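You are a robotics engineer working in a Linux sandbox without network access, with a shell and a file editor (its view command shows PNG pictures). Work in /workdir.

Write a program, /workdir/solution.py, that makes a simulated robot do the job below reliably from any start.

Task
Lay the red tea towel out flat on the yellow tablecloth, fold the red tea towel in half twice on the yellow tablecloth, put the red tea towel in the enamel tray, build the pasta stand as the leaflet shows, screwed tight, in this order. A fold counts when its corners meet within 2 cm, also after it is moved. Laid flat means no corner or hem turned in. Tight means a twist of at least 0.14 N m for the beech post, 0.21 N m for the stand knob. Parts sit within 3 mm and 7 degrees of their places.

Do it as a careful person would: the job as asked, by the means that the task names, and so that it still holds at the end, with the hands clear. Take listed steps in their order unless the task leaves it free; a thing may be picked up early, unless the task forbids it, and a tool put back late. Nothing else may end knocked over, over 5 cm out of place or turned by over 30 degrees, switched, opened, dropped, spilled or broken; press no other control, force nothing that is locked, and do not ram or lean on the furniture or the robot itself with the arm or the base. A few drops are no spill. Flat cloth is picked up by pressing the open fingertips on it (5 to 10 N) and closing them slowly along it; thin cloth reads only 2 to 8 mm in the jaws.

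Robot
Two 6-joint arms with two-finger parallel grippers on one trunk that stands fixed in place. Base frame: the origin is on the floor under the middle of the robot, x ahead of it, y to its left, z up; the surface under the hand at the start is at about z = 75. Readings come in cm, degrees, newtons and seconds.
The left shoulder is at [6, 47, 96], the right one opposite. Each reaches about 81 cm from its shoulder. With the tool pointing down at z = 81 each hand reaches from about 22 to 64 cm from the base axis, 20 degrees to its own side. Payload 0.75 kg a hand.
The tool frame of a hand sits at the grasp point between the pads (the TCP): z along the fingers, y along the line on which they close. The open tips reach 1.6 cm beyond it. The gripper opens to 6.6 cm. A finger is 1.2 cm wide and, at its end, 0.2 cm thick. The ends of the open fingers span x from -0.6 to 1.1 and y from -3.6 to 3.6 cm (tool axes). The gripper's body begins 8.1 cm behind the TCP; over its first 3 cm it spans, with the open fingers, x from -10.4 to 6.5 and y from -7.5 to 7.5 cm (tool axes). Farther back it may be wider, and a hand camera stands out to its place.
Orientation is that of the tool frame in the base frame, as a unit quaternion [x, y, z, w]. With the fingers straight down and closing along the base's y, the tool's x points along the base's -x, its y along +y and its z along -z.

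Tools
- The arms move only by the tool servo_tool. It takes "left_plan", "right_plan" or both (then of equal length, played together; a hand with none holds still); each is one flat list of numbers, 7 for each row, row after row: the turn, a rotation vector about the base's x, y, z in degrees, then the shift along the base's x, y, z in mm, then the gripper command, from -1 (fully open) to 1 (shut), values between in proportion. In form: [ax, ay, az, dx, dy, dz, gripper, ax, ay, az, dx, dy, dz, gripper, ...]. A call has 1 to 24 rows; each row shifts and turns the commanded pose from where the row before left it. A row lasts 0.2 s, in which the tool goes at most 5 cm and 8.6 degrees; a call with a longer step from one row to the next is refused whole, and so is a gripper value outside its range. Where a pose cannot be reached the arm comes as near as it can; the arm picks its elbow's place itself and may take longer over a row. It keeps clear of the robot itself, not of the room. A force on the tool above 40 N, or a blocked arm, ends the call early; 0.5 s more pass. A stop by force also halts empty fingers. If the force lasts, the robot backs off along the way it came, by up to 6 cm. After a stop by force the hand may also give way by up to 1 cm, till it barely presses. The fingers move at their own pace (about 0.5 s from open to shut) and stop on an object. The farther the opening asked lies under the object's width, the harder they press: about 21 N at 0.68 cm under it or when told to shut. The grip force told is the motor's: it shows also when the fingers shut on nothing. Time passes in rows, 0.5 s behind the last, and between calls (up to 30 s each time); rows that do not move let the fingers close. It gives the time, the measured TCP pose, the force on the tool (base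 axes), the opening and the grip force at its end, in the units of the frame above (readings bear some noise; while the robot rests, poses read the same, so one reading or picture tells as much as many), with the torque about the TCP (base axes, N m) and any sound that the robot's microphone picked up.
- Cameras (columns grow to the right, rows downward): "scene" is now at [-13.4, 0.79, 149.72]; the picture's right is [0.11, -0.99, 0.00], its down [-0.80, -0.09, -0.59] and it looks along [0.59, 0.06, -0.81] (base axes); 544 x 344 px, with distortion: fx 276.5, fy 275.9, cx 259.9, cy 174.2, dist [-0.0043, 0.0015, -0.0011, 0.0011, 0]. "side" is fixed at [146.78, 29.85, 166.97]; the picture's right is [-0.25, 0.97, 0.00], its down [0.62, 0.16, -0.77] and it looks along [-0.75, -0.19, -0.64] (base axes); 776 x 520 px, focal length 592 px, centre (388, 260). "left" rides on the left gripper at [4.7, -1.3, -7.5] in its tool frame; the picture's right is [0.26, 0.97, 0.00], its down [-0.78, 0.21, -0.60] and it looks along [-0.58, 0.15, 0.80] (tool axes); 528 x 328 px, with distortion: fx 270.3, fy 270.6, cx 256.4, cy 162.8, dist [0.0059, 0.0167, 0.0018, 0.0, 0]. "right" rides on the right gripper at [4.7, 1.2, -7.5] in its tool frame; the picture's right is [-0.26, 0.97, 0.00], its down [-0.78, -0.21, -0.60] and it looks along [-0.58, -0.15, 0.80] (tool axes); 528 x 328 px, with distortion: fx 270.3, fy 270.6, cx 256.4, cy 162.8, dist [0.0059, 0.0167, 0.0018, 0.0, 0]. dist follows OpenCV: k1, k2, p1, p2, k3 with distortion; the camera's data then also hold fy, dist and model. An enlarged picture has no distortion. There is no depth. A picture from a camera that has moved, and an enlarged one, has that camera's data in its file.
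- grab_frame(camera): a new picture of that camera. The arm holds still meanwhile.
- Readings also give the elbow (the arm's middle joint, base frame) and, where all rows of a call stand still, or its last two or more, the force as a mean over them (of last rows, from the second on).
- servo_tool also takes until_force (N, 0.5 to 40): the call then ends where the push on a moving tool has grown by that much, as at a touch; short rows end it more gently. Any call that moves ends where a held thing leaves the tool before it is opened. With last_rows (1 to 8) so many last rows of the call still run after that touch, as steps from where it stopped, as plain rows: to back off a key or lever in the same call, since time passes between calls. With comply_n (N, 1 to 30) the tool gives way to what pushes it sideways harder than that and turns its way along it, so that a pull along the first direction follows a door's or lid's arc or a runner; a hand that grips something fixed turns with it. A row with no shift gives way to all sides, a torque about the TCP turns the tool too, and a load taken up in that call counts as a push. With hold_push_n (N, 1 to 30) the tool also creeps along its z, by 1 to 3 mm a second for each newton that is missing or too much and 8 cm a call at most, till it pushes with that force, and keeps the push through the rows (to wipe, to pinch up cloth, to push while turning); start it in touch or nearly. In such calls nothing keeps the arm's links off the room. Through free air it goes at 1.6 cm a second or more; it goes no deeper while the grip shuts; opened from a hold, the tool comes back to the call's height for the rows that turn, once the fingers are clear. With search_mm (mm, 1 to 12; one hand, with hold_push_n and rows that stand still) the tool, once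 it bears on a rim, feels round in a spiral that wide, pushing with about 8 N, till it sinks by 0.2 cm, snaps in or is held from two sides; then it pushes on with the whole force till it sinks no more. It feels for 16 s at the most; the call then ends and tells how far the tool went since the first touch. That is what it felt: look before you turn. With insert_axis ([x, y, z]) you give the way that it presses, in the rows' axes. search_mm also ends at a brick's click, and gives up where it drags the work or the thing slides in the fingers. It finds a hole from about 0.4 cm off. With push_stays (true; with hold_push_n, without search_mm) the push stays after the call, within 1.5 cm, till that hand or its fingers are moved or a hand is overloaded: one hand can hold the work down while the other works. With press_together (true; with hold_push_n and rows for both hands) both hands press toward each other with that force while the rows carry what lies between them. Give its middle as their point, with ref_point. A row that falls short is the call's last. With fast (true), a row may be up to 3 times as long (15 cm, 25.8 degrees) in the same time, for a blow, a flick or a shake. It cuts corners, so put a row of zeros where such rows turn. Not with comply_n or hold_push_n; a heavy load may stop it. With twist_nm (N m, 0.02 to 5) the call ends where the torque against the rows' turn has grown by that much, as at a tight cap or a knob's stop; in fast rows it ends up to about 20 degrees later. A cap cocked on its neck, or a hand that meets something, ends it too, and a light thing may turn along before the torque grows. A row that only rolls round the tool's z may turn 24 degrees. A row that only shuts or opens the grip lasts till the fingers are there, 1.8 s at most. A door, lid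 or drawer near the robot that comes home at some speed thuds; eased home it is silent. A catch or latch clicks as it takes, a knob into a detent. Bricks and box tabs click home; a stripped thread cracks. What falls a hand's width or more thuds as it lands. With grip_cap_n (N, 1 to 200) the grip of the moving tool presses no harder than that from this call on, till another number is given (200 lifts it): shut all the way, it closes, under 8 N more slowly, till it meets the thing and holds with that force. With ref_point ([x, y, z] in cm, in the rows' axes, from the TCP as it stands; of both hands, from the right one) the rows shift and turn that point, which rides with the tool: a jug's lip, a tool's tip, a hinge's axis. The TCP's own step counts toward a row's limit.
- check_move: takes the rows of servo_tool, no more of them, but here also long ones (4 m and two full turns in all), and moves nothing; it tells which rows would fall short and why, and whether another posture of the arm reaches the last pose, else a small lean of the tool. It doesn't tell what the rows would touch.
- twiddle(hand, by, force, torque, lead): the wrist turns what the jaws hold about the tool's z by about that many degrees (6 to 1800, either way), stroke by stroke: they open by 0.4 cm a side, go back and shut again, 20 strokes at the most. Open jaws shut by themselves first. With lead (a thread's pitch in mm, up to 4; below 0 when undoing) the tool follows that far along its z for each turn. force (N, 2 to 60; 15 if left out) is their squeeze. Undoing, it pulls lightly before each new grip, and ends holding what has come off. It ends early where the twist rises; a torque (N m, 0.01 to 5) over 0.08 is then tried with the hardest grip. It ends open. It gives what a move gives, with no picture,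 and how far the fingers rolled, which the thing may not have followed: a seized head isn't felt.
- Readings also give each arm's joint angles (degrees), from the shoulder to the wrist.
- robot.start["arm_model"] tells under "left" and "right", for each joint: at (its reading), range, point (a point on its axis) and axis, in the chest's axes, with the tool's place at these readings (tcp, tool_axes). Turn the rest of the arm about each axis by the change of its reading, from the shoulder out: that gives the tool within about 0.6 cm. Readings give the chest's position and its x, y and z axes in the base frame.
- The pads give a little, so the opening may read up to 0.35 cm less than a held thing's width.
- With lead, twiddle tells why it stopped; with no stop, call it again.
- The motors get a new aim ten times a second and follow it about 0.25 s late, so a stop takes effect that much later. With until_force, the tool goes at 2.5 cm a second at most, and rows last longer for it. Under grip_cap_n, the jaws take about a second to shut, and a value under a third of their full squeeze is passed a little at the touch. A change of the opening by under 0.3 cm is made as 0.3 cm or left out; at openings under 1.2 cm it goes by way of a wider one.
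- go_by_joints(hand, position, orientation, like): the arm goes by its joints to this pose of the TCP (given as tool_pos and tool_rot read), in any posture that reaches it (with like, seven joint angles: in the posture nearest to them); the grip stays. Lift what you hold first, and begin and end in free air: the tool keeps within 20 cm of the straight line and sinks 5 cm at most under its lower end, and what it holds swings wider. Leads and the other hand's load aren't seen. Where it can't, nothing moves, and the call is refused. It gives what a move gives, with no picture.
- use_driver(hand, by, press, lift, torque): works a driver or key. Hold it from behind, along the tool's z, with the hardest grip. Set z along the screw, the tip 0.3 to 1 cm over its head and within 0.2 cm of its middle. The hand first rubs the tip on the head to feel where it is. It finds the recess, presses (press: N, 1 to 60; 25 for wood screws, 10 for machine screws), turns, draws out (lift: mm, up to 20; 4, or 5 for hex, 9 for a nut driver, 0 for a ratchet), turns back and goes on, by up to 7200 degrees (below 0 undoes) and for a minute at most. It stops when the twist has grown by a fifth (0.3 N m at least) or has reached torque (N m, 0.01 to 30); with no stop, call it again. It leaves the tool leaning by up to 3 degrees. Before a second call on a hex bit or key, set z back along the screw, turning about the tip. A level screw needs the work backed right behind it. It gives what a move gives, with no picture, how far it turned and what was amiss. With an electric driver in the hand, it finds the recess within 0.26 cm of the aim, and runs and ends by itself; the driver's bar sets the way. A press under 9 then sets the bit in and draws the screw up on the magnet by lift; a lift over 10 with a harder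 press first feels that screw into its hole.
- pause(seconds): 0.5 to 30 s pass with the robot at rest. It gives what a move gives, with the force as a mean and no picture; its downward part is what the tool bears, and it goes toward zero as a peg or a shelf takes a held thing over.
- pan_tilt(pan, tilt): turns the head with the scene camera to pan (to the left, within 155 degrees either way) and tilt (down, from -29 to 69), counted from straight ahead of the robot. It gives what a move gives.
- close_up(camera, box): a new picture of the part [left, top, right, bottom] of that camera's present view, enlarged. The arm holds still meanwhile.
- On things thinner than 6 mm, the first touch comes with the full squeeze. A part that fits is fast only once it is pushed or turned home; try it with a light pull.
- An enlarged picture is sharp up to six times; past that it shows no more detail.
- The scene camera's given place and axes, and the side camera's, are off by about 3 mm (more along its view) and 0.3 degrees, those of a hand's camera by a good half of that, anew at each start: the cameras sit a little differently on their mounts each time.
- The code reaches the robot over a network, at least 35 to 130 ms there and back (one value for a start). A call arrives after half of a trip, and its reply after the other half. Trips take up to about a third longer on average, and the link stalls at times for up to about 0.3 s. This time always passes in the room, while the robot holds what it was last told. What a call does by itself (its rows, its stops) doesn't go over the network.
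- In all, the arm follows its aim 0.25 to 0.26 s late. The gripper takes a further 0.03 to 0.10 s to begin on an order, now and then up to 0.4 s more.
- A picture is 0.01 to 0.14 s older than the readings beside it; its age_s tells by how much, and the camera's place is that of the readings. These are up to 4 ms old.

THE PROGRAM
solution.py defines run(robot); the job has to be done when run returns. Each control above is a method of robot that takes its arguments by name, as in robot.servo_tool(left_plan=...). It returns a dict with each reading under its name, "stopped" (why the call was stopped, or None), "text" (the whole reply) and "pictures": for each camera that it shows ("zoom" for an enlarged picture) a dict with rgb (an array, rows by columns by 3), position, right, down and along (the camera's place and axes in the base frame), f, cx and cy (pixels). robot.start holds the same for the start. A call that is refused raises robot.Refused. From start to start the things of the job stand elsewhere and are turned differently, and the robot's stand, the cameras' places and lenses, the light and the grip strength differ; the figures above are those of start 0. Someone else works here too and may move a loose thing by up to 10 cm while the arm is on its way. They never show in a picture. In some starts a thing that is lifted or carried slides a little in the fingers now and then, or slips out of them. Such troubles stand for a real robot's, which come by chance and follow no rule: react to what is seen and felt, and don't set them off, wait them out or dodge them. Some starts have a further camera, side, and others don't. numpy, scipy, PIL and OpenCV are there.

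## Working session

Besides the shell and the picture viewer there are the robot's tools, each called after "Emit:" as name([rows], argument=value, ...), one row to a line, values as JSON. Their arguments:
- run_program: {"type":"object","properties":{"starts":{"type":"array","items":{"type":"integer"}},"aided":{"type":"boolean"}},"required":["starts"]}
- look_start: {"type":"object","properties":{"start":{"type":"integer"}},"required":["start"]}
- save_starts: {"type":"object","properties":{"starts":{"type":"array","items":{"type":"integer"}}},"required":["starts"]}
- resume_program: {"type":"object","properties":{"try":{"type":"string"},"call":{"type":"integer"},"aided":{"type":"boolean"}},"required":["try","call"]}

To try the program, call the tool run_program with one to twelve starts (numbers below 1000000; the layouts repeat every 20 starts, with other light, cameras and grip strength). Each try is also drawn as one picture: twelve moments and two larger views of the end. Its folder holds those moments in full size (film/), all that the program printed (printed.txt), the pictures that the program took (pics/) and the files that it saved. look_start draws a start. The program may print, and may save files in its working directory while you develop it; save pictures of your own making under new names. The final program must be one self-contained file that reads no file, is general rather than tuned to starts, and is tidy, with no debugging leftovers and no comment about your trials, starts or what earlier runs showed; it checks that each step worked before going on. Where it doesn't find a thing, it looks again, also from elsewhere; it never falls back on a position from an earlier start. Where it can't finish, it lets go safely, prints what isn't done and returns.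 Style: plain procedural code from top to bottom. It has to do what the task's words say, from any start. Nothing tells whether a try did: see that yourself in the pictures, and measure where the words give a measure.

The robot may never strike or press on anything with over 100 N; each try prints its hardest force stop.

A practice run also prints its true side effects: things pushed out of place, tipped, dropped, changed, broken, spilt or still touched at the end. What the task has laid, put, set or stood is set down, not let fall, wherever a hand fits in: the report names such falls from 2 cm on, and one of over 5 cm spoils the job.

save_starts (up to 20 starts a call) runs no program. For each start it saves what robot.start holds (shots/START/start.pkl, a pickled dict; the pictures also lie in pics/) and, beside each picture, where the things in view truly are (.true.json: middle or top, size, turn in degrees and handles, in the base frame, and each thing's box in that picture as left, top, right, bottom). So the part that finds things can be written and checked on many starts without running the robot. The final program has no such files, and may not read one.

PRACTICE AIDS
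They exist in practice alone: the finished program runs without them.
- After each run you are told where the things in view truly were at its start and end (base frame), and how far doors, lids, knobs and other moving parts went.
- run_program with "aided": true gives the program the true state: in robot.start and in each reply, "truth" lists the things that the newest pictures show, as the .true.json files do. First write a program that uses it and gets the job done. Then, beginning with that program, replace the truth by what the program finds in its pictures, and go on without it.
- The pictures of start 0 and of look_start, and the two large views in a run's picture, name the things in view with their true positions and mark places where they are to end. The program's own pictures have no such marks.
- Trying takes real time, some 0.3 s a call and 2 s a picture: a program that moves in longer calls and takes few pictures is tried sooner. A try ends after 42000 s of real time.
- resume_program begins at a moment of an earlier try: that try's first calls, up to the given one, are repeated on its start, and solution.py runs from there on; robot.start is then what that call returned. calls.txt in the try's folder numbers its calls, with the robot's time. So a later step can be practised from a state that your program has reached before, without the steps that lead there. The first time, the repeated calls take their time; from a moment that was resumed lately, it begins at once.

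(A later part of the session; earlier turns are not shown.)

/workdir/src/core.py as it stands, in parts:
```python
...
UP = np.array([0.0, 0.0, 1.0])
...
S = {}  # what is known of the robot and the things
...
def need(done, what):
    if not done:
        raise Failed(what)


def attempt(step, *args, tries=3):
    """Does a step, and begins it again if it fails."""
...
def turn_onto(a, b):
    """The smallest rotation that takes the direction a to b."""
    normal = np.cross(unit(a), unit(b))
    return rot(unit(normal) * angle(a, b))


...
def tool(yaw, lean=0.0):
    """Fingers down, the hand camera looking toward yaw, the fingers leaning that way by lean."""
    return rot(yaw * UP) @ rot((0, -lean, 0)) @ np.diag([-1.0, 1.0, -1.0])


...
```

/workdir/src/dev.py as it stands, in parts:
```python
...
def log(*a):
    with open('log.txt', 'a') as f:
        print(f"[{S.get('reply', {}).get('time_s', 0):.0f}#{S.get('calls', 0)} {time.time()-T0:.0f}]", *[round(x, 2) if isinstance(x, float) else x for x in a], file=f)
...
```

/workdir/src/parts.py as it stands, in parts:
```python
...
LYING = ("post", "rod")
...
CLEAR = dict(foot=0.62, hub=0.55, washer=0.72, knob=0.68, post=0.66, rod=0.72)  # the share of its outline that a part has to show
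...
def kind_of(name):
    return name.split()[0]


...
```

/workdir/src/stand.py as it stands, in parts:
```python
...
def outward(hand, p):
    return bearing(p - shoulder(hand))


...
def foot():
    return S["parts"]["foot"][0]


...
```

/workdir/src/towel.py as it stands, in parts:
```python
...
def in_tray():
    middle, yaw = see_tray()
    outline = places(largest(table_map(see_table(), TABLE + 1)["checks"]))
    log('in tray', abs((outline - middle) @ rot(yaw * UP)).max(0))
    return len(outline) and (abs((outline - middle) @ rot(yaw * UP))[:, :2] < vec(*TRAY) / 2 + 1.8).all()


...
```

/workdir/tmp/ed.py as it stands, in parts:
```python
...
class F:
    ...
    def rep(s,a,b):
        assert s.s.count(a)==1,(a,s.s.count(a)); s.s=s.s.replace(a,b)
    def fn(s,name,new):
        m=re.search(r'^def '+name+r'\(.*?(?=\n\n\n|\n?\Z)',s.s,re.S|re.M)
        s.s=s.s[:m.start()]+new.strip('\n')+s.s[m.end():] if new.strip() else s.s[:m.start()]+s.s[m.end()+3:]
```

```bash
cd /workdir && sed -n 1,420p src/towel.py
```

```text
# ---------------------------------------------------------------- handling the towel

FINGERTIP = vec(0.35, 0, TIP)
INSET = 1.6  # how far from its ends an edge is held
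BITE = {1: 4.7, 2: 4.5}
LEAD = {1: 0.0, 2: 0.4}
SPARE = {1: vec(0.3, 1.15), 2: vec(0.15, 0.15)}
ASKEW = -6
DIAGONAL = 36.5  # the angle between the towel's length and its diagonal
PINNED = 5.2  # how far from its corners the folded towel is pressed to slide it
SQUEEZE = 10  # N; a harder grip snags the cloth


def fingertips(hand, point, height, yaw, tilt=None):
    """The tool pose with the fingertips at that height over point, closing across yaw; the fingers lean only as far as the reach asks.

    With a tilt, the hand is tipped away from the robot by that, or by as much as keeps it clear of the robot.
    """
    point = at_height(point, TABLE + height)
    out = bearing(point - shoulder(hand))
    toward = out + wrap(yaw - out, 180) * (height < 1 or tilt is not None)
    least = 3 * max(height - 38, 0) - 3 * max(21 - apart(point, shoulder(hand)), 0) * (1 < height < 15 and tilt is None)
    tipped = LEVEL if tilt is None else rot((0, np.clip(6 * (26.3 - point[0]), tilt, 32), 0))
    for lean in range(32 if hand == "right" and height < 1 else int(least), 84, 2):
        R = tipped @ rot(lean * heading(toward - 90)) @ tool(yaw)
        if norm(point - R @ (FINGERTIP + 20 * UP) - shoulder(hand)) < REACH - np.clip(1.7 - height / 12, 1, 1.5):
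            break
    return point - R @ FINGERTIP, R


def tips(hand):
    p, R = pose(hand)
    return p + R @ FINGERTIP


def yaw_of(hand):
    return bearing(pose(hand)[1][:, 1]) - 90


def on_table(x, y):
    """A place on the tablecloth, counted from the table's edge and from the board with the stand's parts."""
    return vec(S["edge"] + x, S["board"] + y, TABLE)


def approach(goals, opening):
    """Brings the hands to a little above their poses, and makes sure that the towel still lies as last seen."""
    travel({hand: (p - 0.7 * at_height(R[:, 2], 0) + 4 * UP, R) for hand, (p, R) in goals.items()}, TABLE + 8, opening=opening)
    need(not vacated(S["towel"]), "the towel has been moved")


def descend(goals):
    """Lowers the fingertips to their poses 0.7 cm over the towel; leaning fingers slide forward as they press, and stay back by that."""
    reach({hand: (p - 0.7 * at_height(R[:, 2], 0), R) for hand, (p, R) in goals.items()}, 0.4, 2.0)


def hover(goals):
    approach(goals, 0)
    descend(goals)


def bear(plans, push, **options):
    """Plays rows, {hand: rows}, while the fingertips keep up a push on the cloth."""
    stopped = call("servo_tool", **{hand + "_plan": rows for hand, rows in plans.items()}, hold_push_n=push, insert_axis=[0, 0, -1], **options)["stopped"]
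    hs('bear')
    for hand in plans:
        pushed(hand, -UP)
    return not stopped


def press(slopes, push):
    """Presses the open fingertips on the cloth, and turns each hand till its closing line has its slope, {hand: degrees}."""
    for k in range(4):
        lines = {hand: pose(hand)[1][:, 1] for hand in slopes}
        turns = {hand: turn_onto(y, unit(at_height(y, 0)) + np.radians(slopes[hand]) * UP) for hand, y in lines.items()}
        if k and all(norm(rotvec(turns[hand])) < 0.4 and S["force"][hand][2] > 0.7 * push for hand in slopes):
            break
        bear({hand: row((ORIGIN, LEVEL), (ORIGIN, turn), S["grip"][hand], 8 / max(norm(rotvec(turn)), 8)) + still([S["grip"][hand]] * (2 if k else 4))
              for hand, turn in turns.items()}, push, push_stays=True)


def close_along(drifts, push, gentle, lead):
    """Shuts the pressed fingers slowly, if gentle with less force; each hand goes along by its drift for each cm that they shut."""
    for _ in range(3):
        start = max(S["opening"][hand] for hand in drifts)
        openings = [start, *np.arange(start - 0.55, 1.2, -0.55), 0]
        plans = {hand: [row((ORIGIN, LEVEL), ((a - max(b, 0.6) + 2 * lead * (a == start)) * drift, LEVEL), max(b, 1.25 * gentle))
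                        for a, b in zip(openings, openings[1:])] for hand, drift in drifts.items()}
        if bear({hand: sum(rows, []) + [0.0] * 6 + rows[-1][6:] for hand, rows in plans.items()}, push):
            break
    if gentle:
        bear({hand: still([0] * 3) for hand in drifts}, 1.5, grip_cap_n=SQUEEZE)
    S["grip"].update(dict.fromkeys(drifts, 0))


def unjam(hands, most=0.45, tries=2):
    """Cloth that stands crosswise keeps the jaws from gripping; it falls in line when they open a little and shut again."""
    for _ in range(tries):
        jammed = [hand for hand in hands if S["opening"][hand] > most + angle(pose(hand)[1][:, 2], -UP) / 120]
        if jammed:
            bear({hand: still([2.2, 0]) for hand in jammed}, 5)


def step_aside(hand, inward):
    """While a hem stays crosswise in the jaws, the hand tips its inner finger off the cloth and takes hold nearer the other hand; returns by how much."""
    by, steps = 1.2 * unit(at_height(both_tips().mean(0) - tips(hand), 0)), 0
    while S["opening"][hand] > 0.97 and steps < 3:
        (p, R), steps = pose(hand), steps + 1
        tipped = rot(14 * np.cross(inward, UP)) @ R
        lifted = tips(hand) - tipped @ FINGERTIP + 0.25 * UP
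        bear({hand: still([2.2])}, 3, push_stays=True)
        follow(lines({hand: [(lifted, tipped), (lifted + by, tipped), (p + by, R)]}, 0.6), {hand: 2.2}, hold_push_n=3, insert_axis=[0, 0, -1], push_stays=True)
        bear({hand: still([2.2, 0])}, 5)
        S["grip"][hand] = 0
        log('STEPPED', hand, S["opening"][hand])
    return 0.7 * steps


def closing_along(way, point, hand):
    """The yaw at which a hand's jaws close along a way at that point."""
    return bearing(way) + (90 if angle(way, heading(bearing(point - shoulder(hand)) - 60)) < 130 else -90)


def edge_off(hand, point, inward):
    """How much farther inward than point the hand's own camera shows the towel's edge."""
    shown = places(np.argwhere(table_map(look(hand))["towel"])) - point
    along = (shown @ inward)[(abs(shown @ np.cross(UP, inward)) < 0.8) & (abs(shown @ inward) < 2.5)]
    off = np.percentile(along, 3) - 0.15 if len(along) > 25 else 0.0
    log('edge off', hand, off, len(along))
    return off * (abs(off) < 1.6)


def gather(edges, layers=1, gentle=True, bite=5.4, lead=0.0, exact=False):
    """Takes the cloth by its edge, {hand: (point, the way inward)}: one finger pins it that far in, and the other sweeps the edge up to that."""
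    goals, slopes, gap = {}, {}, min(OPEN - bite, 1.3)
    for hand, (point, inward) in edges.items():
        goals[hand] = fingertips(hand, point + (bite - gap) / 2 * inward, 0.7, closing_along(inward, point, max(edges)))
        slopes[hand] = max(0.8 * layers - 0.3, 0) * np.sign(goals[hand][1][:, 1] @ inward)
    approach(goals, bite + gap)
    descend({hand: (p + (exact and edge_off(hand, *edges[hand])) * edges[hand][1], R) for hand, (p, R) in goals.items()})
    press(slopes, 7)
    hs("pressed"); peek(layers == 2)
    close_along({hand: inward / 2 for hand, (_, inward) in edges.items()}, 7, gentle, lead)
    if min(S["opening"][hand] for hand in edges) < 0.15:
        let_go(*edges)
        raise Failed("a hand did not get hold of the towel")


def rub(points, yaw, tilt=None):
    """Takes the pressed fingertips to their points, {hand: point}."""
    goals = {hand: fingertips(hand, point, 0.7, yaw, tilt) for hand, point in points.items()}
    follow(lines({hand: [(p + (tips(hand)[2] - TABLE - 0.7) * UP, R)] for hand, (p, R) in goals.items()}, 0.9),
           rest=0, hold_push_n=4, insert_axis=[0, 0, -1], push_stays=True)
    for hand in points:
        pushed(hand, -UP)


def stroke(path, turn=0.0, within=0.7):
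    """The left hand presses its shut fingertips on the towel and slides it along the path, turning with it."""
    yaws = bearing(path[0] - shoulder("left")) + turn * np.linspace(-0.5, 0.5, len(path))
    hover({"left": fingertips("left", path[0], 0.7, yaws[0])})
    bear({"left": still([0] * 5)}, 4, push_stays=True)
    for point, yaw in [*zip(path[1:], yaws[1:]), (path[-1], yaws[-1])]:
        if apart(point, tips("left")) > within:
            rub({"left": point}, yaw)
            hs('stroked')
    rise(["left"], TABLE + 5, rest=0)


def let_go(*hands, width=5.0):
    S["grip"].update(dict.fromkeys(hands, width))
    call("servo_tool", **{hand + "_plan": still([width]) for hand in hands}, grip_cap_n=200)


def aside(*hands):
    """Takes hands just out of the scene camera's view of the towel."""
    spots = dict(left=(vec(25, 13, -3), tool(25)), right=(vec(20, 35, -3), tool(70)))
    goals = {hand: (shoulder(hand) + p, R) for hand, (p, R) in spots.items() if hand in hands and norm(shoulder(hand) + p - pose(hand)[0]) > 3}
    if goals:
        travel(goals, TABLE + 9, 4.7)


def let_down():
    """Sets down on the table what the hands may still hold of the towel, and takes them aside."""
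    heights = {hand: tips(hand)[2] - TABLE for hand in HANDS if S["grip"][hand] == 0 and S["opening"][hand] > 0.08}
    if max(heights.values(), default=0) > 4.5:
        aside(*(hand for hand in HANDS if hand not in heights))
        by = (on_table(8, 11) - tips(max(heights))) * (max(heights.values()) > 12)
        carry({hand: [fingertips(hand, tips(hand) + by, h, yaw_of(hand)) for h in (height, 3)] for hand, height in heights.items()}, 3)
    if heights:
        let_go(*heights)
    aside(*HANDS)


def see_table():
    return look("scene", box_corners((20, 68), (4, 62), (TABLE,)))


def vacated(outline):
    """Whether bare tablecloth now shows within the outline of a thing."""
    bare = table_map(see_table(), outline[0, 2])["bare"]
    within = cv2.erode(filled(cells(outline), bare).astype(np.uint8), disc(0.6))
    log('vacated', within[bare].sum() * CELL ** 2)
    return within[bare].sum() * CELL ** 2 > 12


def towel_in(pic):
    """The towel's outline, its corners counter-clockwise from the near right one, and how much is missing of their tips."""
    m = table_map(pic)
    outline = S["towel"] = places(largest(m["towel"]))
    need(len(outline) > 100, "the towel is not to be seen")
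    corners = places(four_corners(cells(outline)))
    corners, cut = sharp_corners(outline, np.roll(corners, -np.argmin(corners[:, 0] + corners[:, 1]), 0))
    tw('seen', corners)
    return dict(map=m, outline=outline, corners=corners, cut=cut)


def see_towel():
    let_down()
    return towel_in(see_table())


def see_tray():
    let_down()
    tray = tray_in(see_table())
    if not tray:
        park()
        tray = tray_in(look("scene", box_corners((20, 75), (25, 76), (TABLE,))))
    log('tray', tray)
    need(tray, "the tray is not to be seen")
    return tray


def area_in(outline):
    return cv2.contourArea(outline[:, :2].astype(np.float32))


def same_place(tray, other, within):
    return apart(tray[0], other[0]) < within and abs(wrap(tray[1] - other[1], 180)) < 5 * within


def move_tray(goal):
    """Slides the tray by its wall to the goal, turning it where it is farthest from the board, and notes where it first stood."""
    tray = see_tray()
    if not same_place(tray, goal, 2):
        middle, yaw = min(tray, goal, key=lambda at: at[0][1])
        clear = vec(middle[0], 0.3 * middle[1] + 0.7 * max(tray[0][1], goal[0][1]), TABLE), yaw
        steps = zip(*([*np.linspace(a, b, 5), *np.linspace(b, c, 5)[1:]] for a, b, c in zip(tray, clear, goal)))
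        (p, R), *path = [(at_height(middle + heading(yaw + 90) * TRAY[1] / 2, TABLE + RIM + 0.3), tool(yaw)) for middle, yaw in steps]
        travel({"left": (p + 4 * UP, R)}, TABLE + 10, opening=3.4)
        need(not vacated(rectangle(tray[0] + RIM * UP, tray[1], TRAY)), "the tray has been moved")
        reach({"left": (p, R)}, step=1.5)
        S.setdefault("home", tray)
        grip("left", 0)
        carry({"left": path}, 1.2)
        let_go("left", width=3)
        need(same_place(see_tray(), goal, 2), "the tray did not come along")


def both(steps, step=2.5, exact=False, tilt=None, **options):
    """Both hands carry the towel; each step gives the places of the right and the left fingertips."""
    paths = {hand: [fingertips(hand, pair[k], pair[k][2] - TABLE, bearing(pair[1] - pair[0]) + S["twist"][hand], tilt) for pair in steps]
             for k, hand in enumerate(("right", "left"))}
    need(carry(paths, step, **options), "the towel slipped from a hand")
    for _ in range(2 * exact):
        hs('  exact?')
        paths = {hand: path[-1:] for hand, path in paths.items() if norm(pose(hand)[0] - path[-1][0]) > 0.4}
        need(not paths or carry(paths, 1.0), "the towel slipped from a hand")


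def both_tips():
    return np.array([tips("right"), tips("left")])


def raised(pair, x, height):
    """Two places on the table, moved ahead by x and lifted to height; either may differ between the two."""
    return np.c_[pair[:, 0] + x, pair[:, 1], np.zeros(2) + TABLE + height]


def take_edge(towel, inset):
    """Both hands gather the near edge and lift it; the left end may be rolled in, and is taken that far from its side."""
    corners = towel["corners"]
    v = unit(corners[3] - corners[0])
    u = np.cross(v, UP)
    ahead, beside = (towel["outline"] - corners[0]) @ u, (towel["outline"] - corners[0]) @ v
    right = corners[0] + (INSET + beside[(abs(ahead - 5.4) < 1) & (beside < 4)].max(initial=0)) * v
    gather(dict(right=(right, u), left=(corners[3] - inset * v, u)))
    unjam(HANDS)
    step_aside("right", u)
    hs('pinched')
    S["twist"] = {hand: wrap(yaw_of(hand) - bearing(tips("left") - tips("right"))) for hand in HANDS}
    held, back = both_tips(), min(both_tips()[:, 0].min() - S["edge"] - 0.5, 7)
    both([raised(held, -0.5, 1.5)], 1.2, rest=0)
    both([raised(held, -back / 2, 4.5), raised(held, -back, 6)], 1.2, True)


def level_pair(x, y, span):
    return np.array([on_table(x, y), on_table(x, y + span)])


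def spread(most):
    """Moves the left hand away from the right one till both feel the pull of the edge between them; returns the span at which it is just taut."""
    way, felt, pull = unit(at_height(tips("left") - tips("right"), 0)), [], np.zeros(2)
    while apart(tips("left"), tips("right")) < most and (pull < (2, 1.2)).any():
        need(not shift("left", 1.0 * way)["stopped"] and min(S["opening"].values()) > 0.08, "the towel slipped from a hand")
        felt.append(vec(S["force"]["right"] @ way, -S["force"]["left"] @ way))
        pull = felt[-1] - np.median(felt[:-1] or felt, 0)
        hs('spread')
    return apart(tips("left"), tips("right")) - max(pull.min(), 0) / 8 + 0.1


# ---------------------------------------------------------------- laying flat and folding

FLING = ((10, 0.8, 37.5), (20, 1.6, 37.5), (25, 2, 37.2), (25, 2, 34.5), (22, 2, 27), (18, 2, 20), (13, 2, 14), (9, 2, 9), (5, 1.5, 5.5), (1.5, 1.5, 4), (-2, 1.5, 3.8))
TURN = ((27.4, 28), (33.5, 25.3), (37.3, 21), (37.5, 16))


def is_flat(towel):
    short = np.tile(TOWEL, 2) - sides_of(towel["corners"])
    log('flat?', short, towel["cut"], area_in(towel["outline"]) / np.prod(TOWEL))
    return towel["cut"].max() < 1.3 and short.max() < 2.2 and area_in(towel["outline"]) > 0.9 * np.prod(TOWEL)


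def lies_along(towel):
    """Whether the towel lies at about its full length, with a short edge toward the robot."""
    corners = towel["corners"]
    return (sides_of(corners) > (29.5, 0, 25, 11)).all() and abs(bearing(corners[1] - corners[0])) < 45


def tip_of(towel, way):
    """The point of the towel that lies farthest that way, and the way inward from it."""
    outline = towel["outline"]
    tip = outline[np.argmax(outline @ way)]
    return tip, unit(outline[abs(np.linalg.norm(outline - tip, axis=1) - 5) < 1].mean(0) - tip)


def draw_out(by):
    """Lifts the towel by what the left hand holds and lays it down trailing, that far off its usual place; returns the tip that hung lowest."""
    held, yaw, start = tips("left"), yaw_of("left"), on_table(-1, 1) + by
    up = [(held, 3, yaw), (0.8 * held + 0.2 * start, 25, yaw), (0.4 * held + 0.6 * start, 46, 90), (start, 46, 90)]
    for way in (up, [(start + run * heading(24), 46 - 0.9 * run, 100) for run in (23, 47)]):
        need(carry({"left": [fingertips("left", *at) for at in way]}, rest=4), "the towel slipped from the hand")
    hs('rope'); tw('rope')
    return tip_of(towel_in(see_table()), heading(205))


def take_diagonal(towel):
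    """Gets two opposite corners out of a heap, or by its top layer out of a packet: what hangs lowest is a corner, and from a corner the opposite one."""
    (tip, inward), by, goal = tip_of(towel, heading(145)), ORIGIN, on_table(4, 2.5)
    S["by top"] = area_in(towel["outline"]) < 0.35 * np.prod(TOWEL) and not S.get("by top")
    if S["by top"]:
        gather(dict(left=(tip + 4 * inward, inward)), 0, bite=3.2)
    else:
        gather(dict(left=(tip, inward)), bite=4.2)
    for k in range(6):
        tip, inward = draw_out(by)
        log('ROPE', apart(tip, tips("left")), tip - goal)
        if apart(tip, tips("left")) < 35 + 4 * (S["opening"]["left"] > 0.45):
            gather(dict(left=tip_of(see_towel(), heading(205 + 25 * (-1) ** k))), bite=3.6)
            by = ORIGIN
        elif apart(tip, goal) > 3:
            by = by + goal - tip
        else:
            return gather(dict(right=(tip, heading(np.clip(bearing(inward), -10, 12)))))
    raise Failed("no corner of the towel came free")


def take_corners(towel):
    """Draws the towel up over the table's edge by its diagonal, which lays out its other corners, and takes the one next to the right hand's."""
    take_diagonal(towel)
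    hs('pinched')
    S["twist"] = dict.fromkeys(HANDS, 0)
    ways = dict(right=((tips("right"), 4), (on_table(6, 4), 26), (on_table(4.5, 2.5), 31)), left=((on_table(41, 14), 8), (on_table(36, 20), 26), (on_table(24, 34), 31)))
    need(carry({hand: [fingertips(hand, *at, 95) for at in way] for hand, way in ways.items()}), "the towel slipped from a hand")
    both([raised(level_pair(4.5, 2.5, 39), 0, 31)], rest=5)
    sv('diag')
    both([raised(level_pair(4.5, 2.5, span), x, height) for span, x, height in ((39, -6.5, 31), (39, -6.5, 21), (39, 0, 13), (39, 9, 9), (33, 17, 6))], 1.8)
    let_go("left")
    aside("left")
    gather(dict(left=tip_of(towel_in(see_table()), heading(215))), bite=3.6)
    hs('pinched')
    need(carry({"left": [fingertips("left", tips("left") + vec(4, 3, 0), 8, 100)]}), "the towel slipped from the hand")


def fling_out():
    """Hangs the towel by the edge that the hands hold and swings it out onto the tablecloth, so that this edge falls over the table's."""
    pair = level_pair(3.7, 3, min(apart(*both_tips()) - 0.5, 19))
    both([raised(pair, 8, 14), raised(pair, 8, 28), raised(pair, 0, 37.5)], 3.5)
    pair[1] = pair[0] + vec(-1, spread(TOWEL[1] - 3.5), 0)
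    both([raised(pair, 0, 37.5)], 1.5)
    call("pause", seconds=1.0)
    hs('hang'); tw('hang', None, 0)
    both([raised(pair + vec(0, y, 0), x, height) for x, y, height in FLING], 14.5, fast=True)
    let_go(*HANDS)
    attempt(draw_up, TOWEL[0])


def draw_on(corners, by):
    """Draws the towel away from the robot by the middle of its far edge."""
    start = corners[1:3].mean(0) - 1.5 * np.cross(unit(corners[2] - corners[1]), UP)
    stroke([start, start + np.clip(by, 2, 12) * heading(0)])


def draw_up(length):
    """Draws the towel's near edge up over the table's edge, which turns out hems and corners."""
    corners = see_towel()["corners"]
    draw_on(corners, S["edge"] + 2.5 + length * unit(corners[2] - corners[1])[1] - corners[1:3, 0].min())


def inside_corner(corners, k):
    return corners[k] + 2 * (unit(corners[k - 1] - corners[k]) + unit(corners[k - 3] - corners[k]))


def bring_near():
    """Slides the towel till both hands can take its near edge, and returns what is seen of it then."""
    goal = on_table(3.2, 2.6)
    for _ in range(5):
        towel = see_towel()
        corners = towel["corners"]
```

```bash
cd /workdir && sed -n 421,841p src/towel.py
```

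```text
        if corners[::3, 0].min() < goal[0] - 1.9:
            draw_on(corners, goal[0] + 1 - corners[::3, 0].min())
        elif apart(corners[0], shoulder("right")) > apart(goal, shoulder("right")) + 1.5 or corners[0, 1] < goal[1] - 1.6:
            leading = 3 * (bearing(goal - corners[0]) % 360 < 150)
            stroke(inside_corner(corners, leading) + np.array([ORIGIN, goal - corners[0]]), -np.clip(bearing(corners[1] - corners[0]), -35, 35))
        else:
            return towel
    raise Failed("the towel is not where both hands reach it")


def lay_flat():
    """Shakes the towel out by its near edge; if that is not free, or four such shakes have not helped, by two corners."""
    towel = see_towel()
    if not (lies_along(towel) and is_flat(towel)):
        S["shakes"] = (S.get("shakes", 0) + 1) % 5 * lies_along(towel)
        if S["shakes"]:
            take_edge(bring_near(), 4.2 if S["shakes"] == 3 else 2.2)
        else:
            take_corners(towel)
        fling_out()
        towel = see_towel()
        if not lies_along(towel) and (towel["corners"][2] - towel["corners"][1])[1] > TOWEL[1] - 3:  # a corner that lies folded far in falls out over the edge
            push_out(TOWEL[0])
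            draw_up(TOWEL[0] - 9)
            draw_up(TOWEL[0])
            towel = see_towel()
        for k in np.flatnonzero((abs(towel["cut"] - 1.4) < 0.6) & lies_along(towel)):
            pat(towel["corners"][k], unit(inside_corner(towel["corners"], k) - towel["corners"][k]))
            towel = see_towel()
        need(lies_along(towel) and is_flat(towel), "the towel does not lie flat")
    S["shakes"], S["stripes"] = 0, {fold: stripes_along(towel, fold) for fold in (1, 2)}
    checkpoint('flat')


def slide(corners, goal, turn):
    """Strokes the towel till its far right corner is at goal; the fingers press where that also turns it by about that much."""
    middle, best = corners.mean(0), (np.inf, None)
    inner = np.array([inside_corner(corners, k) for k in range(4)])
    for start in np.linspace(np.linspace(inner[0], inner[1], 17), np.linspace(inner[3], inner[2], 17), 25).reshape(-1, 3):
        end, arm = goal + rot(turn * UP) @ (start - corners[1]), start - middle
        off = np.radians(wrap(bearing(end - start) - bearing(arm)))
        turned = off - 2 * np.arctan(np.tan(off / 2) * np.exp(-norm(end - start) * norm(arm) / (norm(arm) ** 2 + (0.29 * apart(*corners[::2])) ** 2)))
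        ahead = ((corners - start) @ unit(end - start)).max()
        cost = abs(np.degrees(turned) - turn) + 0.7 * max(ahead - 12, 0) + 0.05 * ahead + max(apart(start, shoulder("left")) - 55, 0)
        if end[0] > S["edge"] + 2.2 and cost < best[0]:
            best = cost, [start, end]
    log("slide", turn, best[0], *np.ravel(best[1] or [])[[0, 1, 3, 4]])
    need(best[1], "the towel cannot be slid into place")
    stroke(best[1], np.clip(turn, -35, 35))


def push_out(length):
    """Slides the towel out over the table's edge, a little askew, till the right hand reaches its far edge; returns what is seen of it then."""
    for k in range(8):
        towel = see_towel()
        corners = towel["corners"]
        yaw = bearing(corners[2] - corners[1]) - 90
        centre = shoulder("right") + 2.3 * heading(yaw) + 11 * heading(yaw + 90)
        goal = on_table(0, 0.9)
        goal[0] = min(centre[0] + np.sqrt(max((REACH - 2.3) ** 2 - (goal[1] - centre[1]) ** 2, 0)), S["edge"] + 0.7 * length)
        lying = (goal[0] - S["edge"] + (corners[2, 0] - corners[1, 0]) / 2) / heading(yaw)[0]
        log('out', yaw, goal, lying / length, apart(corners[1], centre))
        if abs(yaw + 3) > 9 or corners[1, 0] > goal[0] + (17 if lying > (0.465 - 0.008 * k) * length else 5):
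            slide(corners, on_table(np.clip(corners[1, 0] - S["edge"] - 11, 0.78 * length, length + 2), 0.9), ASKEW - yaw)
        elif corners[1, 0] > goal[0] + 5:
            slide(corners, goal - vec(0.3, 0.3, 0), np.clip(ASKEW - yaw, -4, 0))
        elif apart(corners[1], centre) > REACH - 1.3 or corners[1, 1] < S["board"] - 0.7:
            stroke(inside_corner(corners, 1) + np.outer((0, apart(goal, corners[1]) + 0.5), unit(goal - corners[1])))
        else:
            return towel
    raise Failed("the towel is not where both hands reach it")


def sides_at(towel, back):
    """Where the towel's right and left side are, that far from its far edge."""
    corners, outline = towel["corners"], towel["outline"]
    v = unit(corners[2] - corners[1])
    across = outline[abs((outline - corners[1]) @ np.cross(UP, v) - back) < 1]
    right = (across - corners[1:3].mean(0)) @ v < 0
    need(right.any() and not right.all(), "the towel's sides are not to be seen")
    return np.array([across[right].mean(0), across[~right].mean(0)])


def take_far_edge(towel, length, layers):
    """Both hands gather the far edge at its ends and draw the near end up onto the table by it.

    Returns the span between the hands, and how far from the towel's side the left one holds it.
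    """
    corners = towel["corners"]
    v = unit(corners[2] - corners[1])
    inward = np.cross(UP, v)
    pair = corners[1] + np.outer((sides_at(towel, 3) - corners[1]) @ v + vec(INSET, -2 * INSET), v)
    pair = np.array([edge_at(towel["outline"], point, inward) - 0.1 * inward for point in pair])
    log('planned', pair[:, :2].ravel())
    gather(dict(right=(pair[0], inward), left=(pair[1], inward)), layers, False, BITE[layers], LEAD[layers], exact=True)
    hs('shut'); peek(layers == 2)
    unjam(*((HANDS,) if layers == 1 else (["left"], 0.95, 1)))
    span, moved = min(apart(*pair), (tips("left") - tips("right")) @ v + 0.3), 0
    if layers == 2:
        moved = step_aside("left", inward)
        follow(lines({hand: [(pose(hand)[0] + 0.5 * UP, pose(hand)[1])] for hand in HANDS}, 0.13))
        hs('bear'); peek(True)
    hs('pinched'); tw('pinched'); log('lean', angle(pose('right')[1][:, 2], -UP))
    S["twist"] = dict.fromkeys(HANDS, 0)
    pair = level_pair(0, INSET + 1.2, span - moved)
    both([raised(both_tips(), 0.5, 1.5), raised(both_tips(), 2, 5), raised(pair, 0.85 * length - 1.8, 0.2 * length + 5.4)], 1.2, True)
    both([raised(pair, length / 2 + 6, 0.32 * length)], 1.2)
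    S['span'] = span; checkpoint('drawn%d' % layers)
    return span - moved, 2 * INSET + moved


def near_corners():
    """The corners of the end that trails from the hands."""
    outline = towel_in(see_table())["outline"]
    return np.array([outline[outline @ way < (outline @ way).min() + 0.15].mean(0) - 0.2 * way for way in (heading(40), heading(-45))])


def lower_half(pair):
    """How far the towel's near edge and its crease lie ahead of two places, or None."""
    m, v = table_map(see_table()), unit(pair[1] - pair[0])
    u, beside = np.cross(v, UP), np.arange(-2, apart(*pair) + 3, 0.3)
    found = []
    for ahead, beyond in ((np.arange(4, -7, -0.1), ~m["towel"]), (np.arange(8, 25, 0.1), m["bare"])):
        grid = cells(pair[0] + beside[:, None, None] * v + ahead[:, None] * u)[..., ::-1]
        towel, beyond = (sample(mask.astype(np.float32), grid) > 0.5 for mask in (m["towel"], beyond))
        rows, steps = np.nonzero(towel[:, :-18] & towel[:, 10:-8] & ~towel[:, 11:-7] & beyond[:, 14:-4] & beyond[:, 18:])
        if len(rows) < 12:
            return None
        line = least_squares(lambda c: np.polyval(c, beside[rows]) - ahead[steps + 10], (0, 0), loss="soft_l1", f_scale=0.2).x
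        found.append(np.polyval(line, (0, apart(*pair))))
    return found


def swing(pair, length, radii, tilt):
    """Carries the held edge down an arc about the middle of the towel, whose near edge is at pair."""
    u = np.cross(unit(pair[1] - pair[0]), UP)
    arc = [(length / 2 - radii * heading(a)[0], np.maximum((radii - 0.8) * heading(a)[1], 1.6)) for a in (85, 62, 40, 20, 0)]
    both([raised(pair + np.outer(along, u), 0, height) for along, height in arc], 1.2, True, tilt)


def swing_over(span, inset, length, tilt, spare, beyond=0.0):
    """Lays the held edge over the end that trails from it, anew with a wider or narrower swing till the crease is at half the length.

    A folded right side looks short enough while its crease still lies flat; one more swing, wider there by beyond, rolls that up.
    """
    near = near_corners()
    hs('drawn'); tw('drawn'); errs('drawn'); log('near', near[:, :2].ravel(), 'span', span)
    v = unit(near[1] - near[0])
    pair, u = near[1] - np.outer(inset + vec(span, 0), v), np.cross(v, UP)
    radii, drawn, excess = length / 2 - 6.4 + 0.4 * spare, both_tips(), np.zeros(2)
    for _ in range(8):
        if excess.min() < -0.6:
            both([drawn], 1.2)
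        swing(pair, length, radii, tilt)
        edge, crease = lower_half(pair) or (np.zeros(2), length / 2 - spare)
        pair = pair + np.outer(edge, u)
        excess = crease + spare - edge - length / 2
        log('SWING', radii, 'edge', edge, 'excess', excess, 'along', (both_tips() - pair) @ u)
        excess = 0.85 * excess + 0.15 * excess[::-1]
        wider = np.clip(length / 2 - (both_tips() - pair) @ u + np.minimum(excess, np.maximum(0.6, excess - 0.6)), length / 2 - 7.5, length / 2 - 2)
        even = abs(excess) < (0.55, 0.5)
        radii = np.where(even, radii, wider)
        if even.all():
            break
    if beyond and excess[0] > -0.2:
        swing(pair, length, vec(wider[0] + beyond, radii[1] - 0.1), tilt)
    hs('low'); tw('low')
    let_go(*HANDS, width=3.2)


def brush_off():
    """Takes the open hands away toward the robot, which tips over what stands up between their fingers."""
    carry({hand: [fingertips(hand, tips(hand) - back * heading(0), height, yaw_of(hand), 9) for back, height in ((0.5, 2.8), (4.5, 3.8))] for hand in HANDS}, 1.2, rest=0)


def turn_out_hem(back):
    """The edge that was held lies rolled up; it unrolls when both hands slide the folded towel out over the table's edge and back."""
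    for _ in range(4):
        towel = see_towel()
        errs('released'); checkpoint('released')
        corners, sides = towel["corners"], sides_at(towel, 3.5)
        pair = sides + np.outer((2.3, -0.13 * apart(*sides)), unit(sides[1] - sides[0]))
        if apart(pair[0], shoulder("right")) < REACH + 10.8:
            break
        stroke(inside_corner(corners, 0) + np.array([ORIGIN, on_table(0.8, 1.2) - corners[0]]))
    hover({hand: fingertips(hand, point, 0.7, 90) for hand, point in zip(("right", "left"), pair)})
    bear({hand: still([0] * 5) for hand in HANDS}, 4, push_stays=True)
    errs('pressed')
    while posture("right", *fingertips("right", on_table(back + 0.5, 3.8), 0.4, 90, 0)) is None and back > 10:
        back -= 0.5
    for x in (1.3, back):
        rub(dict(zip(("right", "left"), level_pair(x, 3.8, apart(*pair) + 0.7))), 90, 0)
        hs('slid'); tw('slid')
    rise(HANDS, TABLE + 5, rest=0)


def measured(*size, within=2.5):
    """The corners of the towel, which has to have that length and width; it is drawn up first if it hangs over the table's edge."""
    corners = see_towel()["corners"]
    if corners[::3, 0].min() < S["edge"] + 0.3 and sides_of(corners)[::2].min() < size[0] - 2:
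        draw_up(size[0])
        corners = see_towel()["corners"]
    log('sides', sides_of(corners)); errs('now')
    need(abs(sides_of(corners) - np.tile(size, 2)).max() < within, "the towel does not lie evenly")
    return corners


def fold_once():
    """Lays the towel's far half over its near one."""
    length, width = TOWEL
    measured(length, width)
    span, inset = take_far_edge(push_out(length), length, 1)
    swing_over(span - 0.4, inset + 0.3, length, -20, SPARE[1])


def fold_again():
    """Folds the doubled towel in half; the outer layer has the longer way round the crease."""
    length, width = TOWEL[1], TOWEL[0] / 2
    measured(length, width, within=3)
    swing_over(*take_far_edge(push_out(length), length, 2), length, 9, SPARE[2], 0.65)
    brush_off()


def turn_round():
    """Drags the once folded towel round by the left end of its crease, till its right side faces the robot."""
    corners = measured(TOWEL[0] / 2, TOWEL[1], within=4.5)
    stroke([inside_corner(corners, 2), *(on_table(*at) for at in TURN)], -60)


def pat(corner, inward):
    """Wipes open and presses down a corner that a grip has left curled up."""
    yaw, top = bearing(corner - shoulder("left")), corner[2] - TABLE
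    travel({"left": fingertips("left", corner + 4.5 * inward, top + 3, yaw, 0)}, TABLE + 8, opening=0, rest=0)
    for way in (((4.5, 0.7), (2.5, 0.3)), ((2.3, 1.0), (1.4, 0.3))):
        carry({"left": [fingertips("left", corner + at * inward, top + height, yaw, 0) for at, height in way]}, 1.0, 0)
        bear({"left": still([0] * 3)}, 3)
        hs('pat')
    rise(["left"], TABLE + 5, rest=0)
    errs('PATTED')


def from_above(point, yaw):
    """A picture of the left hand's camera from straight over point, looking on toward yaw."""
    R = tool(yaw, -22)
    travel({"left": (drawn_in("left", point + 30 * UP - R @ S["mount"]["left"]["eye"], R, 2), R)}, TABLE + 8, opening=OPEN, rest=3)
    return look("left")


def see_layers(corner, inward, beside, fold):
    """Looks at a corner of the folded towel; returns the corner, how far the top layer ends short of it, and how much more than half the length lies under that."""
    half, yaw = TOWEL[fold - 1] / 2, closing_along(inward, corner, "left")
    m = table_map(from_above(corner + 2 * beside + (half - 5) * inward - 7 * heading(yaw), yaw), TABLE + 0.3)
    outline = places(largest(m["towel"]))
    edge = edge_at(outline, edge_at(outline, corner + 3.5 * inward, beside) + 3 * beside, inward)
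    over = apart(edge, edge_at(outline, edge, -inward)) - half
    least = max(2 * over - 2.4 if fold == 1 else over - 0.5, -0.6)
    short = (np.angle(stripes_at(m, edge, inward, 4.2) / S["stripes"][fold]) / (2 * np.pi) * STRIPE - least) % STRIPE + least
    return edge - 3 * beside, short, over


def jog(edge, way, short):
    """One finger pins what shows beyond the top layer at that point of the edge, and the other draws the top layer up to it."""
    inset, wide, slope = max(0.42, short - 1.6), 5.0, 5
    by = min(short - inset + 0.7, 2.3)
    R = rot(slope * np.cross(way, UP)) @ tool(closing_along(way, edge, "left"))
    p = edge + (inset + wide / 2 + 0.15) * way - R @ FINGERTIP
    travel({"left": (p - 1.5 * way + 4.5 * UP, R)}, TABLE + 8, opening=wide)
    p = p + edge_off("left", edge, way) * way
    for height in (2.5, 0.6):
        reach({"left": (p + height * UP, R)}, 0.3, 1.5)
    hs('down')
    press({"left": slope * np.sign(R[:, 1] @ way)}, 6)
    hs('pressed'); peek(True)
    S["grip"]["left"] = wide - by
    bear({"left": sum((row((ORIGIN, LEVEL), (-by / 8 * way, LEVEL), wide - by * k / 4) for k in range(1, 5)), [])}, 6)
    peek(True)
    shift("left", 2.5 * UP + 0.6 * way, rest=0)


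def even_up(k, crease, fold):
    """Makes the layers meet at the towel's corner k, which lies across that fold from the corner crease; tells whether they do."""
    corners = see_towel()["corners"]
    beside = unit(corners[crease - 2] - corners[k])
    inward = np.cross(beside, UP) * np.sign(np.cross(beside, UP) @ (corners[crease] - corners[k]))
    corner, short, over = see_layers(corners[k], inward, beside, fold)
    for _ in range(2):
        if short > 1.15 - 0.25 * fold:
            jog(corner + 4 * beside, unit(inward - 0.4 * (fold - 1) * beside), short)
            errs('JOGGED')
        pat(corner + 0.4 * inward + 0.4 * fold * UP, unit(inward + beside))
        corner, short, over = see_layers(corner, inward, beside, fold)
        if short < 0.9:
            break
    return short < 1.3 + S["leeway"] and over < 0.7 + S["leeway"] / 2


def see_packet():
    """The corners of the twice folded towel."""
    towel = see_towel()
    size = np.sort(cv2.minAreaRect(towel["outline"][:, :2].astype(np.float32))[1])
    log('packet', size); errs('now')
    need(abs(size - np.sort(TOWEL) / 2 - 0.5).max() < 3, "the towel is not folded evenly")
    return towel["corners"]


def slide_to_side():
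    """Slides the folded towel to the table's left side till its four corners stand out over it; returns where to take them, and how it is turned."""
    for _ in range(4):
        m = table_map(from_above(on_table(-2, 48.5) + 6 * UP, 20), TABLE)
        side = S.setdefault("side", step_in(m, np.float32(~m["bare"]), 1, (on_table(3, 55), (S["edge"] + 18, AREA[1][1] - 1, TABLE))) + 0.3)
        x, y, _ = places(np.dstack(np.indices(m["towel"].shape))).transpose(2, 0, 1)
        within = (x > S["edge"] + 1) & (y < side - 1.5)
        if (m["towel"] & within).sum() * CELL ** 2 < 150:
            m = see_towel()["map"]
        outline = largest(m["towel"] & within)
        need(len(outline) > 100, "the towel is not to be seen")
        S["towel"], (tip, yaw) = places(outline), open_corner(m, filled(outline, within))
        start, end = tip - PINNED * heading(yaw + DIAGONAL), vec(S["edge"] + 8.8, side - 1.4, TABLE)
        log('overhang', side, 'tip', tip, 'yaw', yaw, end - start); tw('seen')
        if start[1] > end[1] - 2.5:
            return vec(tip[0] + 0.8, side + 0.7, TABLE - 0.1), yaw
        stroke(np.linspace(start, end, 3), np.clip(68 - yaw, -apart(start, end), apart(start, end)), 1.5)
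    raise Failed("the towel's corners do not stand out over the table's side")


def take_stack(point):
    """The left hand takes the four corners by their faces, one finger under them, and lifts the towel till it hangs from them."""
    for yaw in range(20, 70, 2):
        R = rot(-75 * heading(yaw)) @ tool(yaw)
        if posture("left", point + vec(0, 1.2, -1.2) - R @ FINGERTIP, R) is not None:
            break
    rolled, before = R @ rot(-14 * UP), vec(-6, 1.5, 0)
    travel({"left": (point + before - rolled @ FINGERTIP, rolled)}, TABLE + 16, opening=OPEN)
    log('yaw', yaw); hs('before'); peek(True); tw('before')
    reach({"left": (point - rolled @ FINGERTIP, rolled)}, 0.3, 1.2)
    hs('round'); peek(True); tw('round')
    grip("left", 0, grip_cap_n=SQUEEZE)
    if grip("left", 0) < 0.15:
        let_go("left", width=OPEN)
        shift("left", before)
        raise Failed("the hand did not get hold of the towel's corners")
    hs('clamped'); peek(True); errs('CLAMPED')
    path = [(point + vec(0, -back, up), rot(dip * heading(10)) @ R) for back, up, dip in ((0, 3, 10), (2, 9, 48), (7, 25, 48))]
    need(carry({"left": [(p - R @ FINGERTIP, R) for p, R in path]}, 1.5), "the towel slipped from the hand")
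    hs('hangs'); errs('HANGS'); tw('hangs')


def lay_in_tray():
    """Lifts the folded towel by its corners and lays it down trailing along the tray's diagonal."""
    tray = see_tray()
    point, turned = slide_to_side()
    take_stack(point)
    middle, yaw = tray_in(see_table()) or tray
    log('tray', middle, yaw)
    held, R, back = tips("left"), pose("left")[1], -heading(yaw + DIAGONAL)
    R = rot(min(yaw - turned - 2, 42) * UP) @ rot(max(angle(R[:, 2], -UP) - 40, 0) * unit(np.cross(UP, R[:, 2]))) @ R
    start, end = at_height(middle + 13.5 * back, held[2]), middle - 7.2 * back + (0.8 + angle(R[:, 2], -UP) / 20) * UP
    for way in ([start], [at_height(start, TABLE + 21.5), (start + end) / 2 - 1.5 * UP], [end]):
        need(carry({"left": [(p - R @ FINGERTIP, R) for p in way]}, 1.2, rest=3), "the towel slipped from the hand")
        hs('carried'); errs('CARRIED'); tw('carried')
    let_go("left", width=2.4)
    shift("left", -5 * R[:, 2], step=1.0)
    sz('in', middle, 13); errs('IN'); tw('in')


def in_tray():
    middle, yaw = see_tray()
    outline = places(largest(table_map(see_table(), TABLE + 1)["checks"]))
    log('in tray', abs((outline - middle) @ rot(yaw * UP)).max(0))
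    return len(outline) and (abs((outline - middle) @ rot(yaw * UP))[:, :2] < vec(*TRAY) / 2 + 1.8).all()


def fold_and_stow():
    """Slides the tray aside to make room for the towel's steps, and back after them."""
    S["leeway"] = S.get("leeway", -0.1) + 0.1
    attempt(move_tray, (on_table(31.5, TOWEL[1] + 10.5 + TRAY[0] / 2), 90))
    attempt(lay_flat, tries=10)
    attempt(fold_once)
    attempt(turn_out_hem, 14.5)
    checkpoint('fold1')
    attempt(turn_round)
    checkpoint('turned')
    need(attempt(even_up, 3, 0, 1) and attempt(even_up, 2, 1, 1), "the corners do not meet after the first fold")
    checkpoint('even1')
    attempt(fold_again)
    attempt(turn_out_hem, 16.5)
    checkpoint('fold2')
    see_packet()
    need(attempt(even_up, 3, 2, 2), "the corners do not meet after the second fold")
    checkpoint('even2')
    attempt(lay_in_tray)
    checkpoint('in')
    need(in_tray(), "the towel is not in the tray")
    attempt(move_tray, S["home"])
    need(in_tray(), "the towel has not stayed in the tray")


def make_room():
    """Finds the free part of the tablecloth; if the right hand could not work there, pushes the board with the stand's parts a little aside."""
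    see_towel()
    S["edge"], S["board"] = free_area(table_map(see_table(), TABLE))
    log('edge', S["edge"], S["board"])
    first, goal = S["board"], max(S["board"] - 3.9, shoulder("right")[1] + 59)
    for _ in range(3 * (first > goal + 1.5)):
        if S["board"] > goal + 0.7:
            stroke([on_table(22, 2.2), on_table(22, goal - S["board"] + 0.4)])
            let_down()
            S["board"] = free_area(table_map(see_table(), TABLE))[1]
            log('board', S["board"])
    if S["board"] != first:
        survey()


def tidy_towel():
    attempt(make_room)
    try:
        attempt(fold_and_stow, tries=6)
    finally:
        if "home" in S:
            attempt(move_tray, S["home"])
    checkpoint('towel'); errs('END')
```

```bash
cd /workdir && cat tmp/ed.py && cat > tmp/e33.py <<'EOF'
import sys; sys.path.append('tmp')
from ed import F
with F('core') as f:
    f.fn('attempt', '''def attempt(step, *args, tries=3):
    """Does a step, and begins it again if it fails."""
    for failures in range(tries):
        S["failures"] = failures
        try:
            return step(*args)
        except Failed as problem:
            if failures == tries - 1:
                raise
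            print(f"Trying again: {problem}.")
            log('AGAIN', problem)
''')
with F('stand') as f:
    f.rep('''    if share > 0.65 * CLEAR[kind_of(name)]:
        S["held"][hand] = name, axes.T @ (seen - here), axes.T @ R
    return share > 0.65 * CLEAR[kind_of(name)]
''','''    clear = share > (0.65 - 0.05 * S["failures"] * (kind_of(name) not in LYING)) * CLEAR[kind_of(name)]
    if clear:
        S["held"][hand] = name, axes.T @ (seen - here), axes.T @ R
    return clear
''')
    f.rep('''    way, upright = outward("right", foot()), turn_onto(S["held"]["left"][2][:, 2], -UP)
''','''    other_view = (0, -18, 18)[S["failures"] % 3]
    way, upright = outward("right", foot()) + other_view, turn_onto(S["held"]["left"][2][:, 2], -UP)
''')
    f.rep('tool(40) @ upright)', 'tool(40 + abs(other_view) * (name == "washer")) @ upright)')
    f.rep('attempt(insert_rod, hole, tries=8)','attempt(insert_rod, hole, tries=10)')
    f.rep('attempt(mount, name, tries=6)','attempt(mount, name, tries=8)')
with F('towel') as f:
    f.rep('return short < 1.3 + S["leeway"] and over < 0.7 + S["leeway"] / 2','return short < 1.9 and over < 1.3')
    f.rep('''    S["leeway"] = S.get("leeway", -0.1) + 0.1
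''','''    last = S["failures"] == PASSES - 1
''')
    f.rep('''"""Slides the tray aside to make room for the towel's steps, and back after them."""''','''"""Does the towel's steps, with the tray slid aside meanwhile; tells whether the corners meet, which only the last pass may leave undone."""''')
    f.rep('''    need(attempt(even_up, 3, 0, 1) and attempt(even_up, 2, 1, 1), "the corners do not meet after the first fold")''','''    even = attempt(even_up, 3, 0, 1) and attempt(even_up, 2, 1, 1)
    need(even or last, "the corners do not meet after the first fold")''')
    f.rep('''    need(attempt(even_up, 3, 2, 2), "the corners do not meet after the second fold")''','''    even = attempt(even_up, 3, 2, 2) and even
    need(even or last, "the corners do not meet after the second fold")''')
    f.rep('''    need(in_tray(), "the towel has not stayed in the tray")
''','''    need(in_tray(), "the towel has not stayed in the tray")
    return even
''')
    f.rep('''        attempt(fold_and_stow, tries=6)''','''        need(attempt(fold_and_stow, tries=PASSES), "the towel is in the tray, but its corners do not meet")''')
    f.rep('''SQUEEZE = 10 ''','''PASSES = 4  # how often the towel's steps are begun at the most
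SQUEEZE = 10 ''')
EOF
cp -r src tmp/src_163; python3 tmp/e33.py; sed -n 1,46p src/core.py; grep -n "def setup" -A16 src/core.py; grep -n "CLEAR =" src/*.py | head -2
```

```text
import re
class F:
    def __init__(s,p): s.p='/workdir/src/'+p+'.py'; s.s=open(s.p).read()
    def __enter__(s): return s
    def __exit__(s,t,*a):
        if t is None: open(s.p,'w').write(s.s)
    def rep(s,a,b):
        assert s.s.count(a)==1,(a,s.s.count(a)); s.s=s.s.replace(a,b)
    def fn(s,name,new):
        m=re.search(r'^def '+name+r'\(.*?(?=\n\n\n|\n?\Z)',s.s,re.S|re.M)
        s.s=s.s[:m.start()]+new.strip('\n')+s.s[m.end():] if new.strip() else s.s[:m.start()]+s.s[m.end()+3:]
import cv2
import numpy as np
from scipy import fft
from scipy.optimize import least_squares
from scipy.spatial import ConvexHull
from scipy.spatial.transform import Rotation

# Lengths are in cm and angles in degrees, in the base frame as the scene camera sees it.
HANDS = ("left", "right")
JOINTS = [0, 1, 3, 4, 5, 6]
UP = np.array([0.0, 0.0, 1.0])
ORIGIN = np.zeros(3)
LEVEL = np.eye(3)
TABLE = 75.0
OPEN = 6.6
TIP = 1.6
REACH = 59.5  # from the shoulder to the wrist
PLAY = np.array([0.13, 1.05, 0.36, 0.1, 0.14, 0.12])  # how far each joint trails its aim by friction
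SAG = np.array([0, 1.0, 0, 0, 0, 0])  # how far each joint hangs under its aim
STIFFNESS = np.array([3.0, 10.0, 10.0, 0.7, 2.0, 0.7])  # of the joints, in N cm per square degree

S = {}  # what is known of the robot and the things


class Failed(Exception):
    """A step could not be done."""


def need(done, what):
    if not done:
        raise Failed(what)


def attempt(step, *args, tries=3):
    """Does a step, and begins it again if it fails."""
    for failures in range(tries):
        S["failures"] = failures
        try:
            return step(*args)
        except Failed as problem:
            if failures == tries - 1:
                raise
            print(f"Trying again: {problem}.")
            log('AGAIN', problem)


162:def setup(robot):
163-    start = robot.start
164-    S.clear()
165-    S.update(robot=robot, model={}, errors={}, mount={}, lens={}, q={}, slack={}, grip={}, opening={}, force={}, sights={}, held={},
166-             built=[], filled=[], strays=set(), misled={})
167-    origin, axes = vec(*start["chest position"]), np.array(start["chest axes"], float).T
168-    for hand in HANDS:
169-        m = start["arm_model"][hand]
170-        S["model"][hand] = dict(
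171-            at=vec(*m["at"])[JOINTS], range=np.array(m["range"])[JOINTS],
172-            point=np.array(m["point"])[JOINTS] @ axes.T + origin, axis=unit(np.array(m["axis"])[JOINTS] @ axes.T),
173-            tcp=axes @ m["tcp"] + origin, axes=Rotation.from_matrix(axes @ np.array(m["tool_axes"]).T).as_matrix())
174-        S["errors"][hand], S["slack"][hand], S["sights"][hand] = np.zeros(14), np.zeros(6), []
175-        S["grip"][hand] = start[hand + "_opening"]
176-    note(start)
177-    S["aim"] = {hand: forward(hand, S["q"][hand])[1] for hand in HANDS}
178-
src/parts.py:26:CLEAR = dict(foot=0.62, hub=0.55, washer=0.72, knob=0.68, post=0.66, rod=0.72)  # the share of its outline that a part has to show
```

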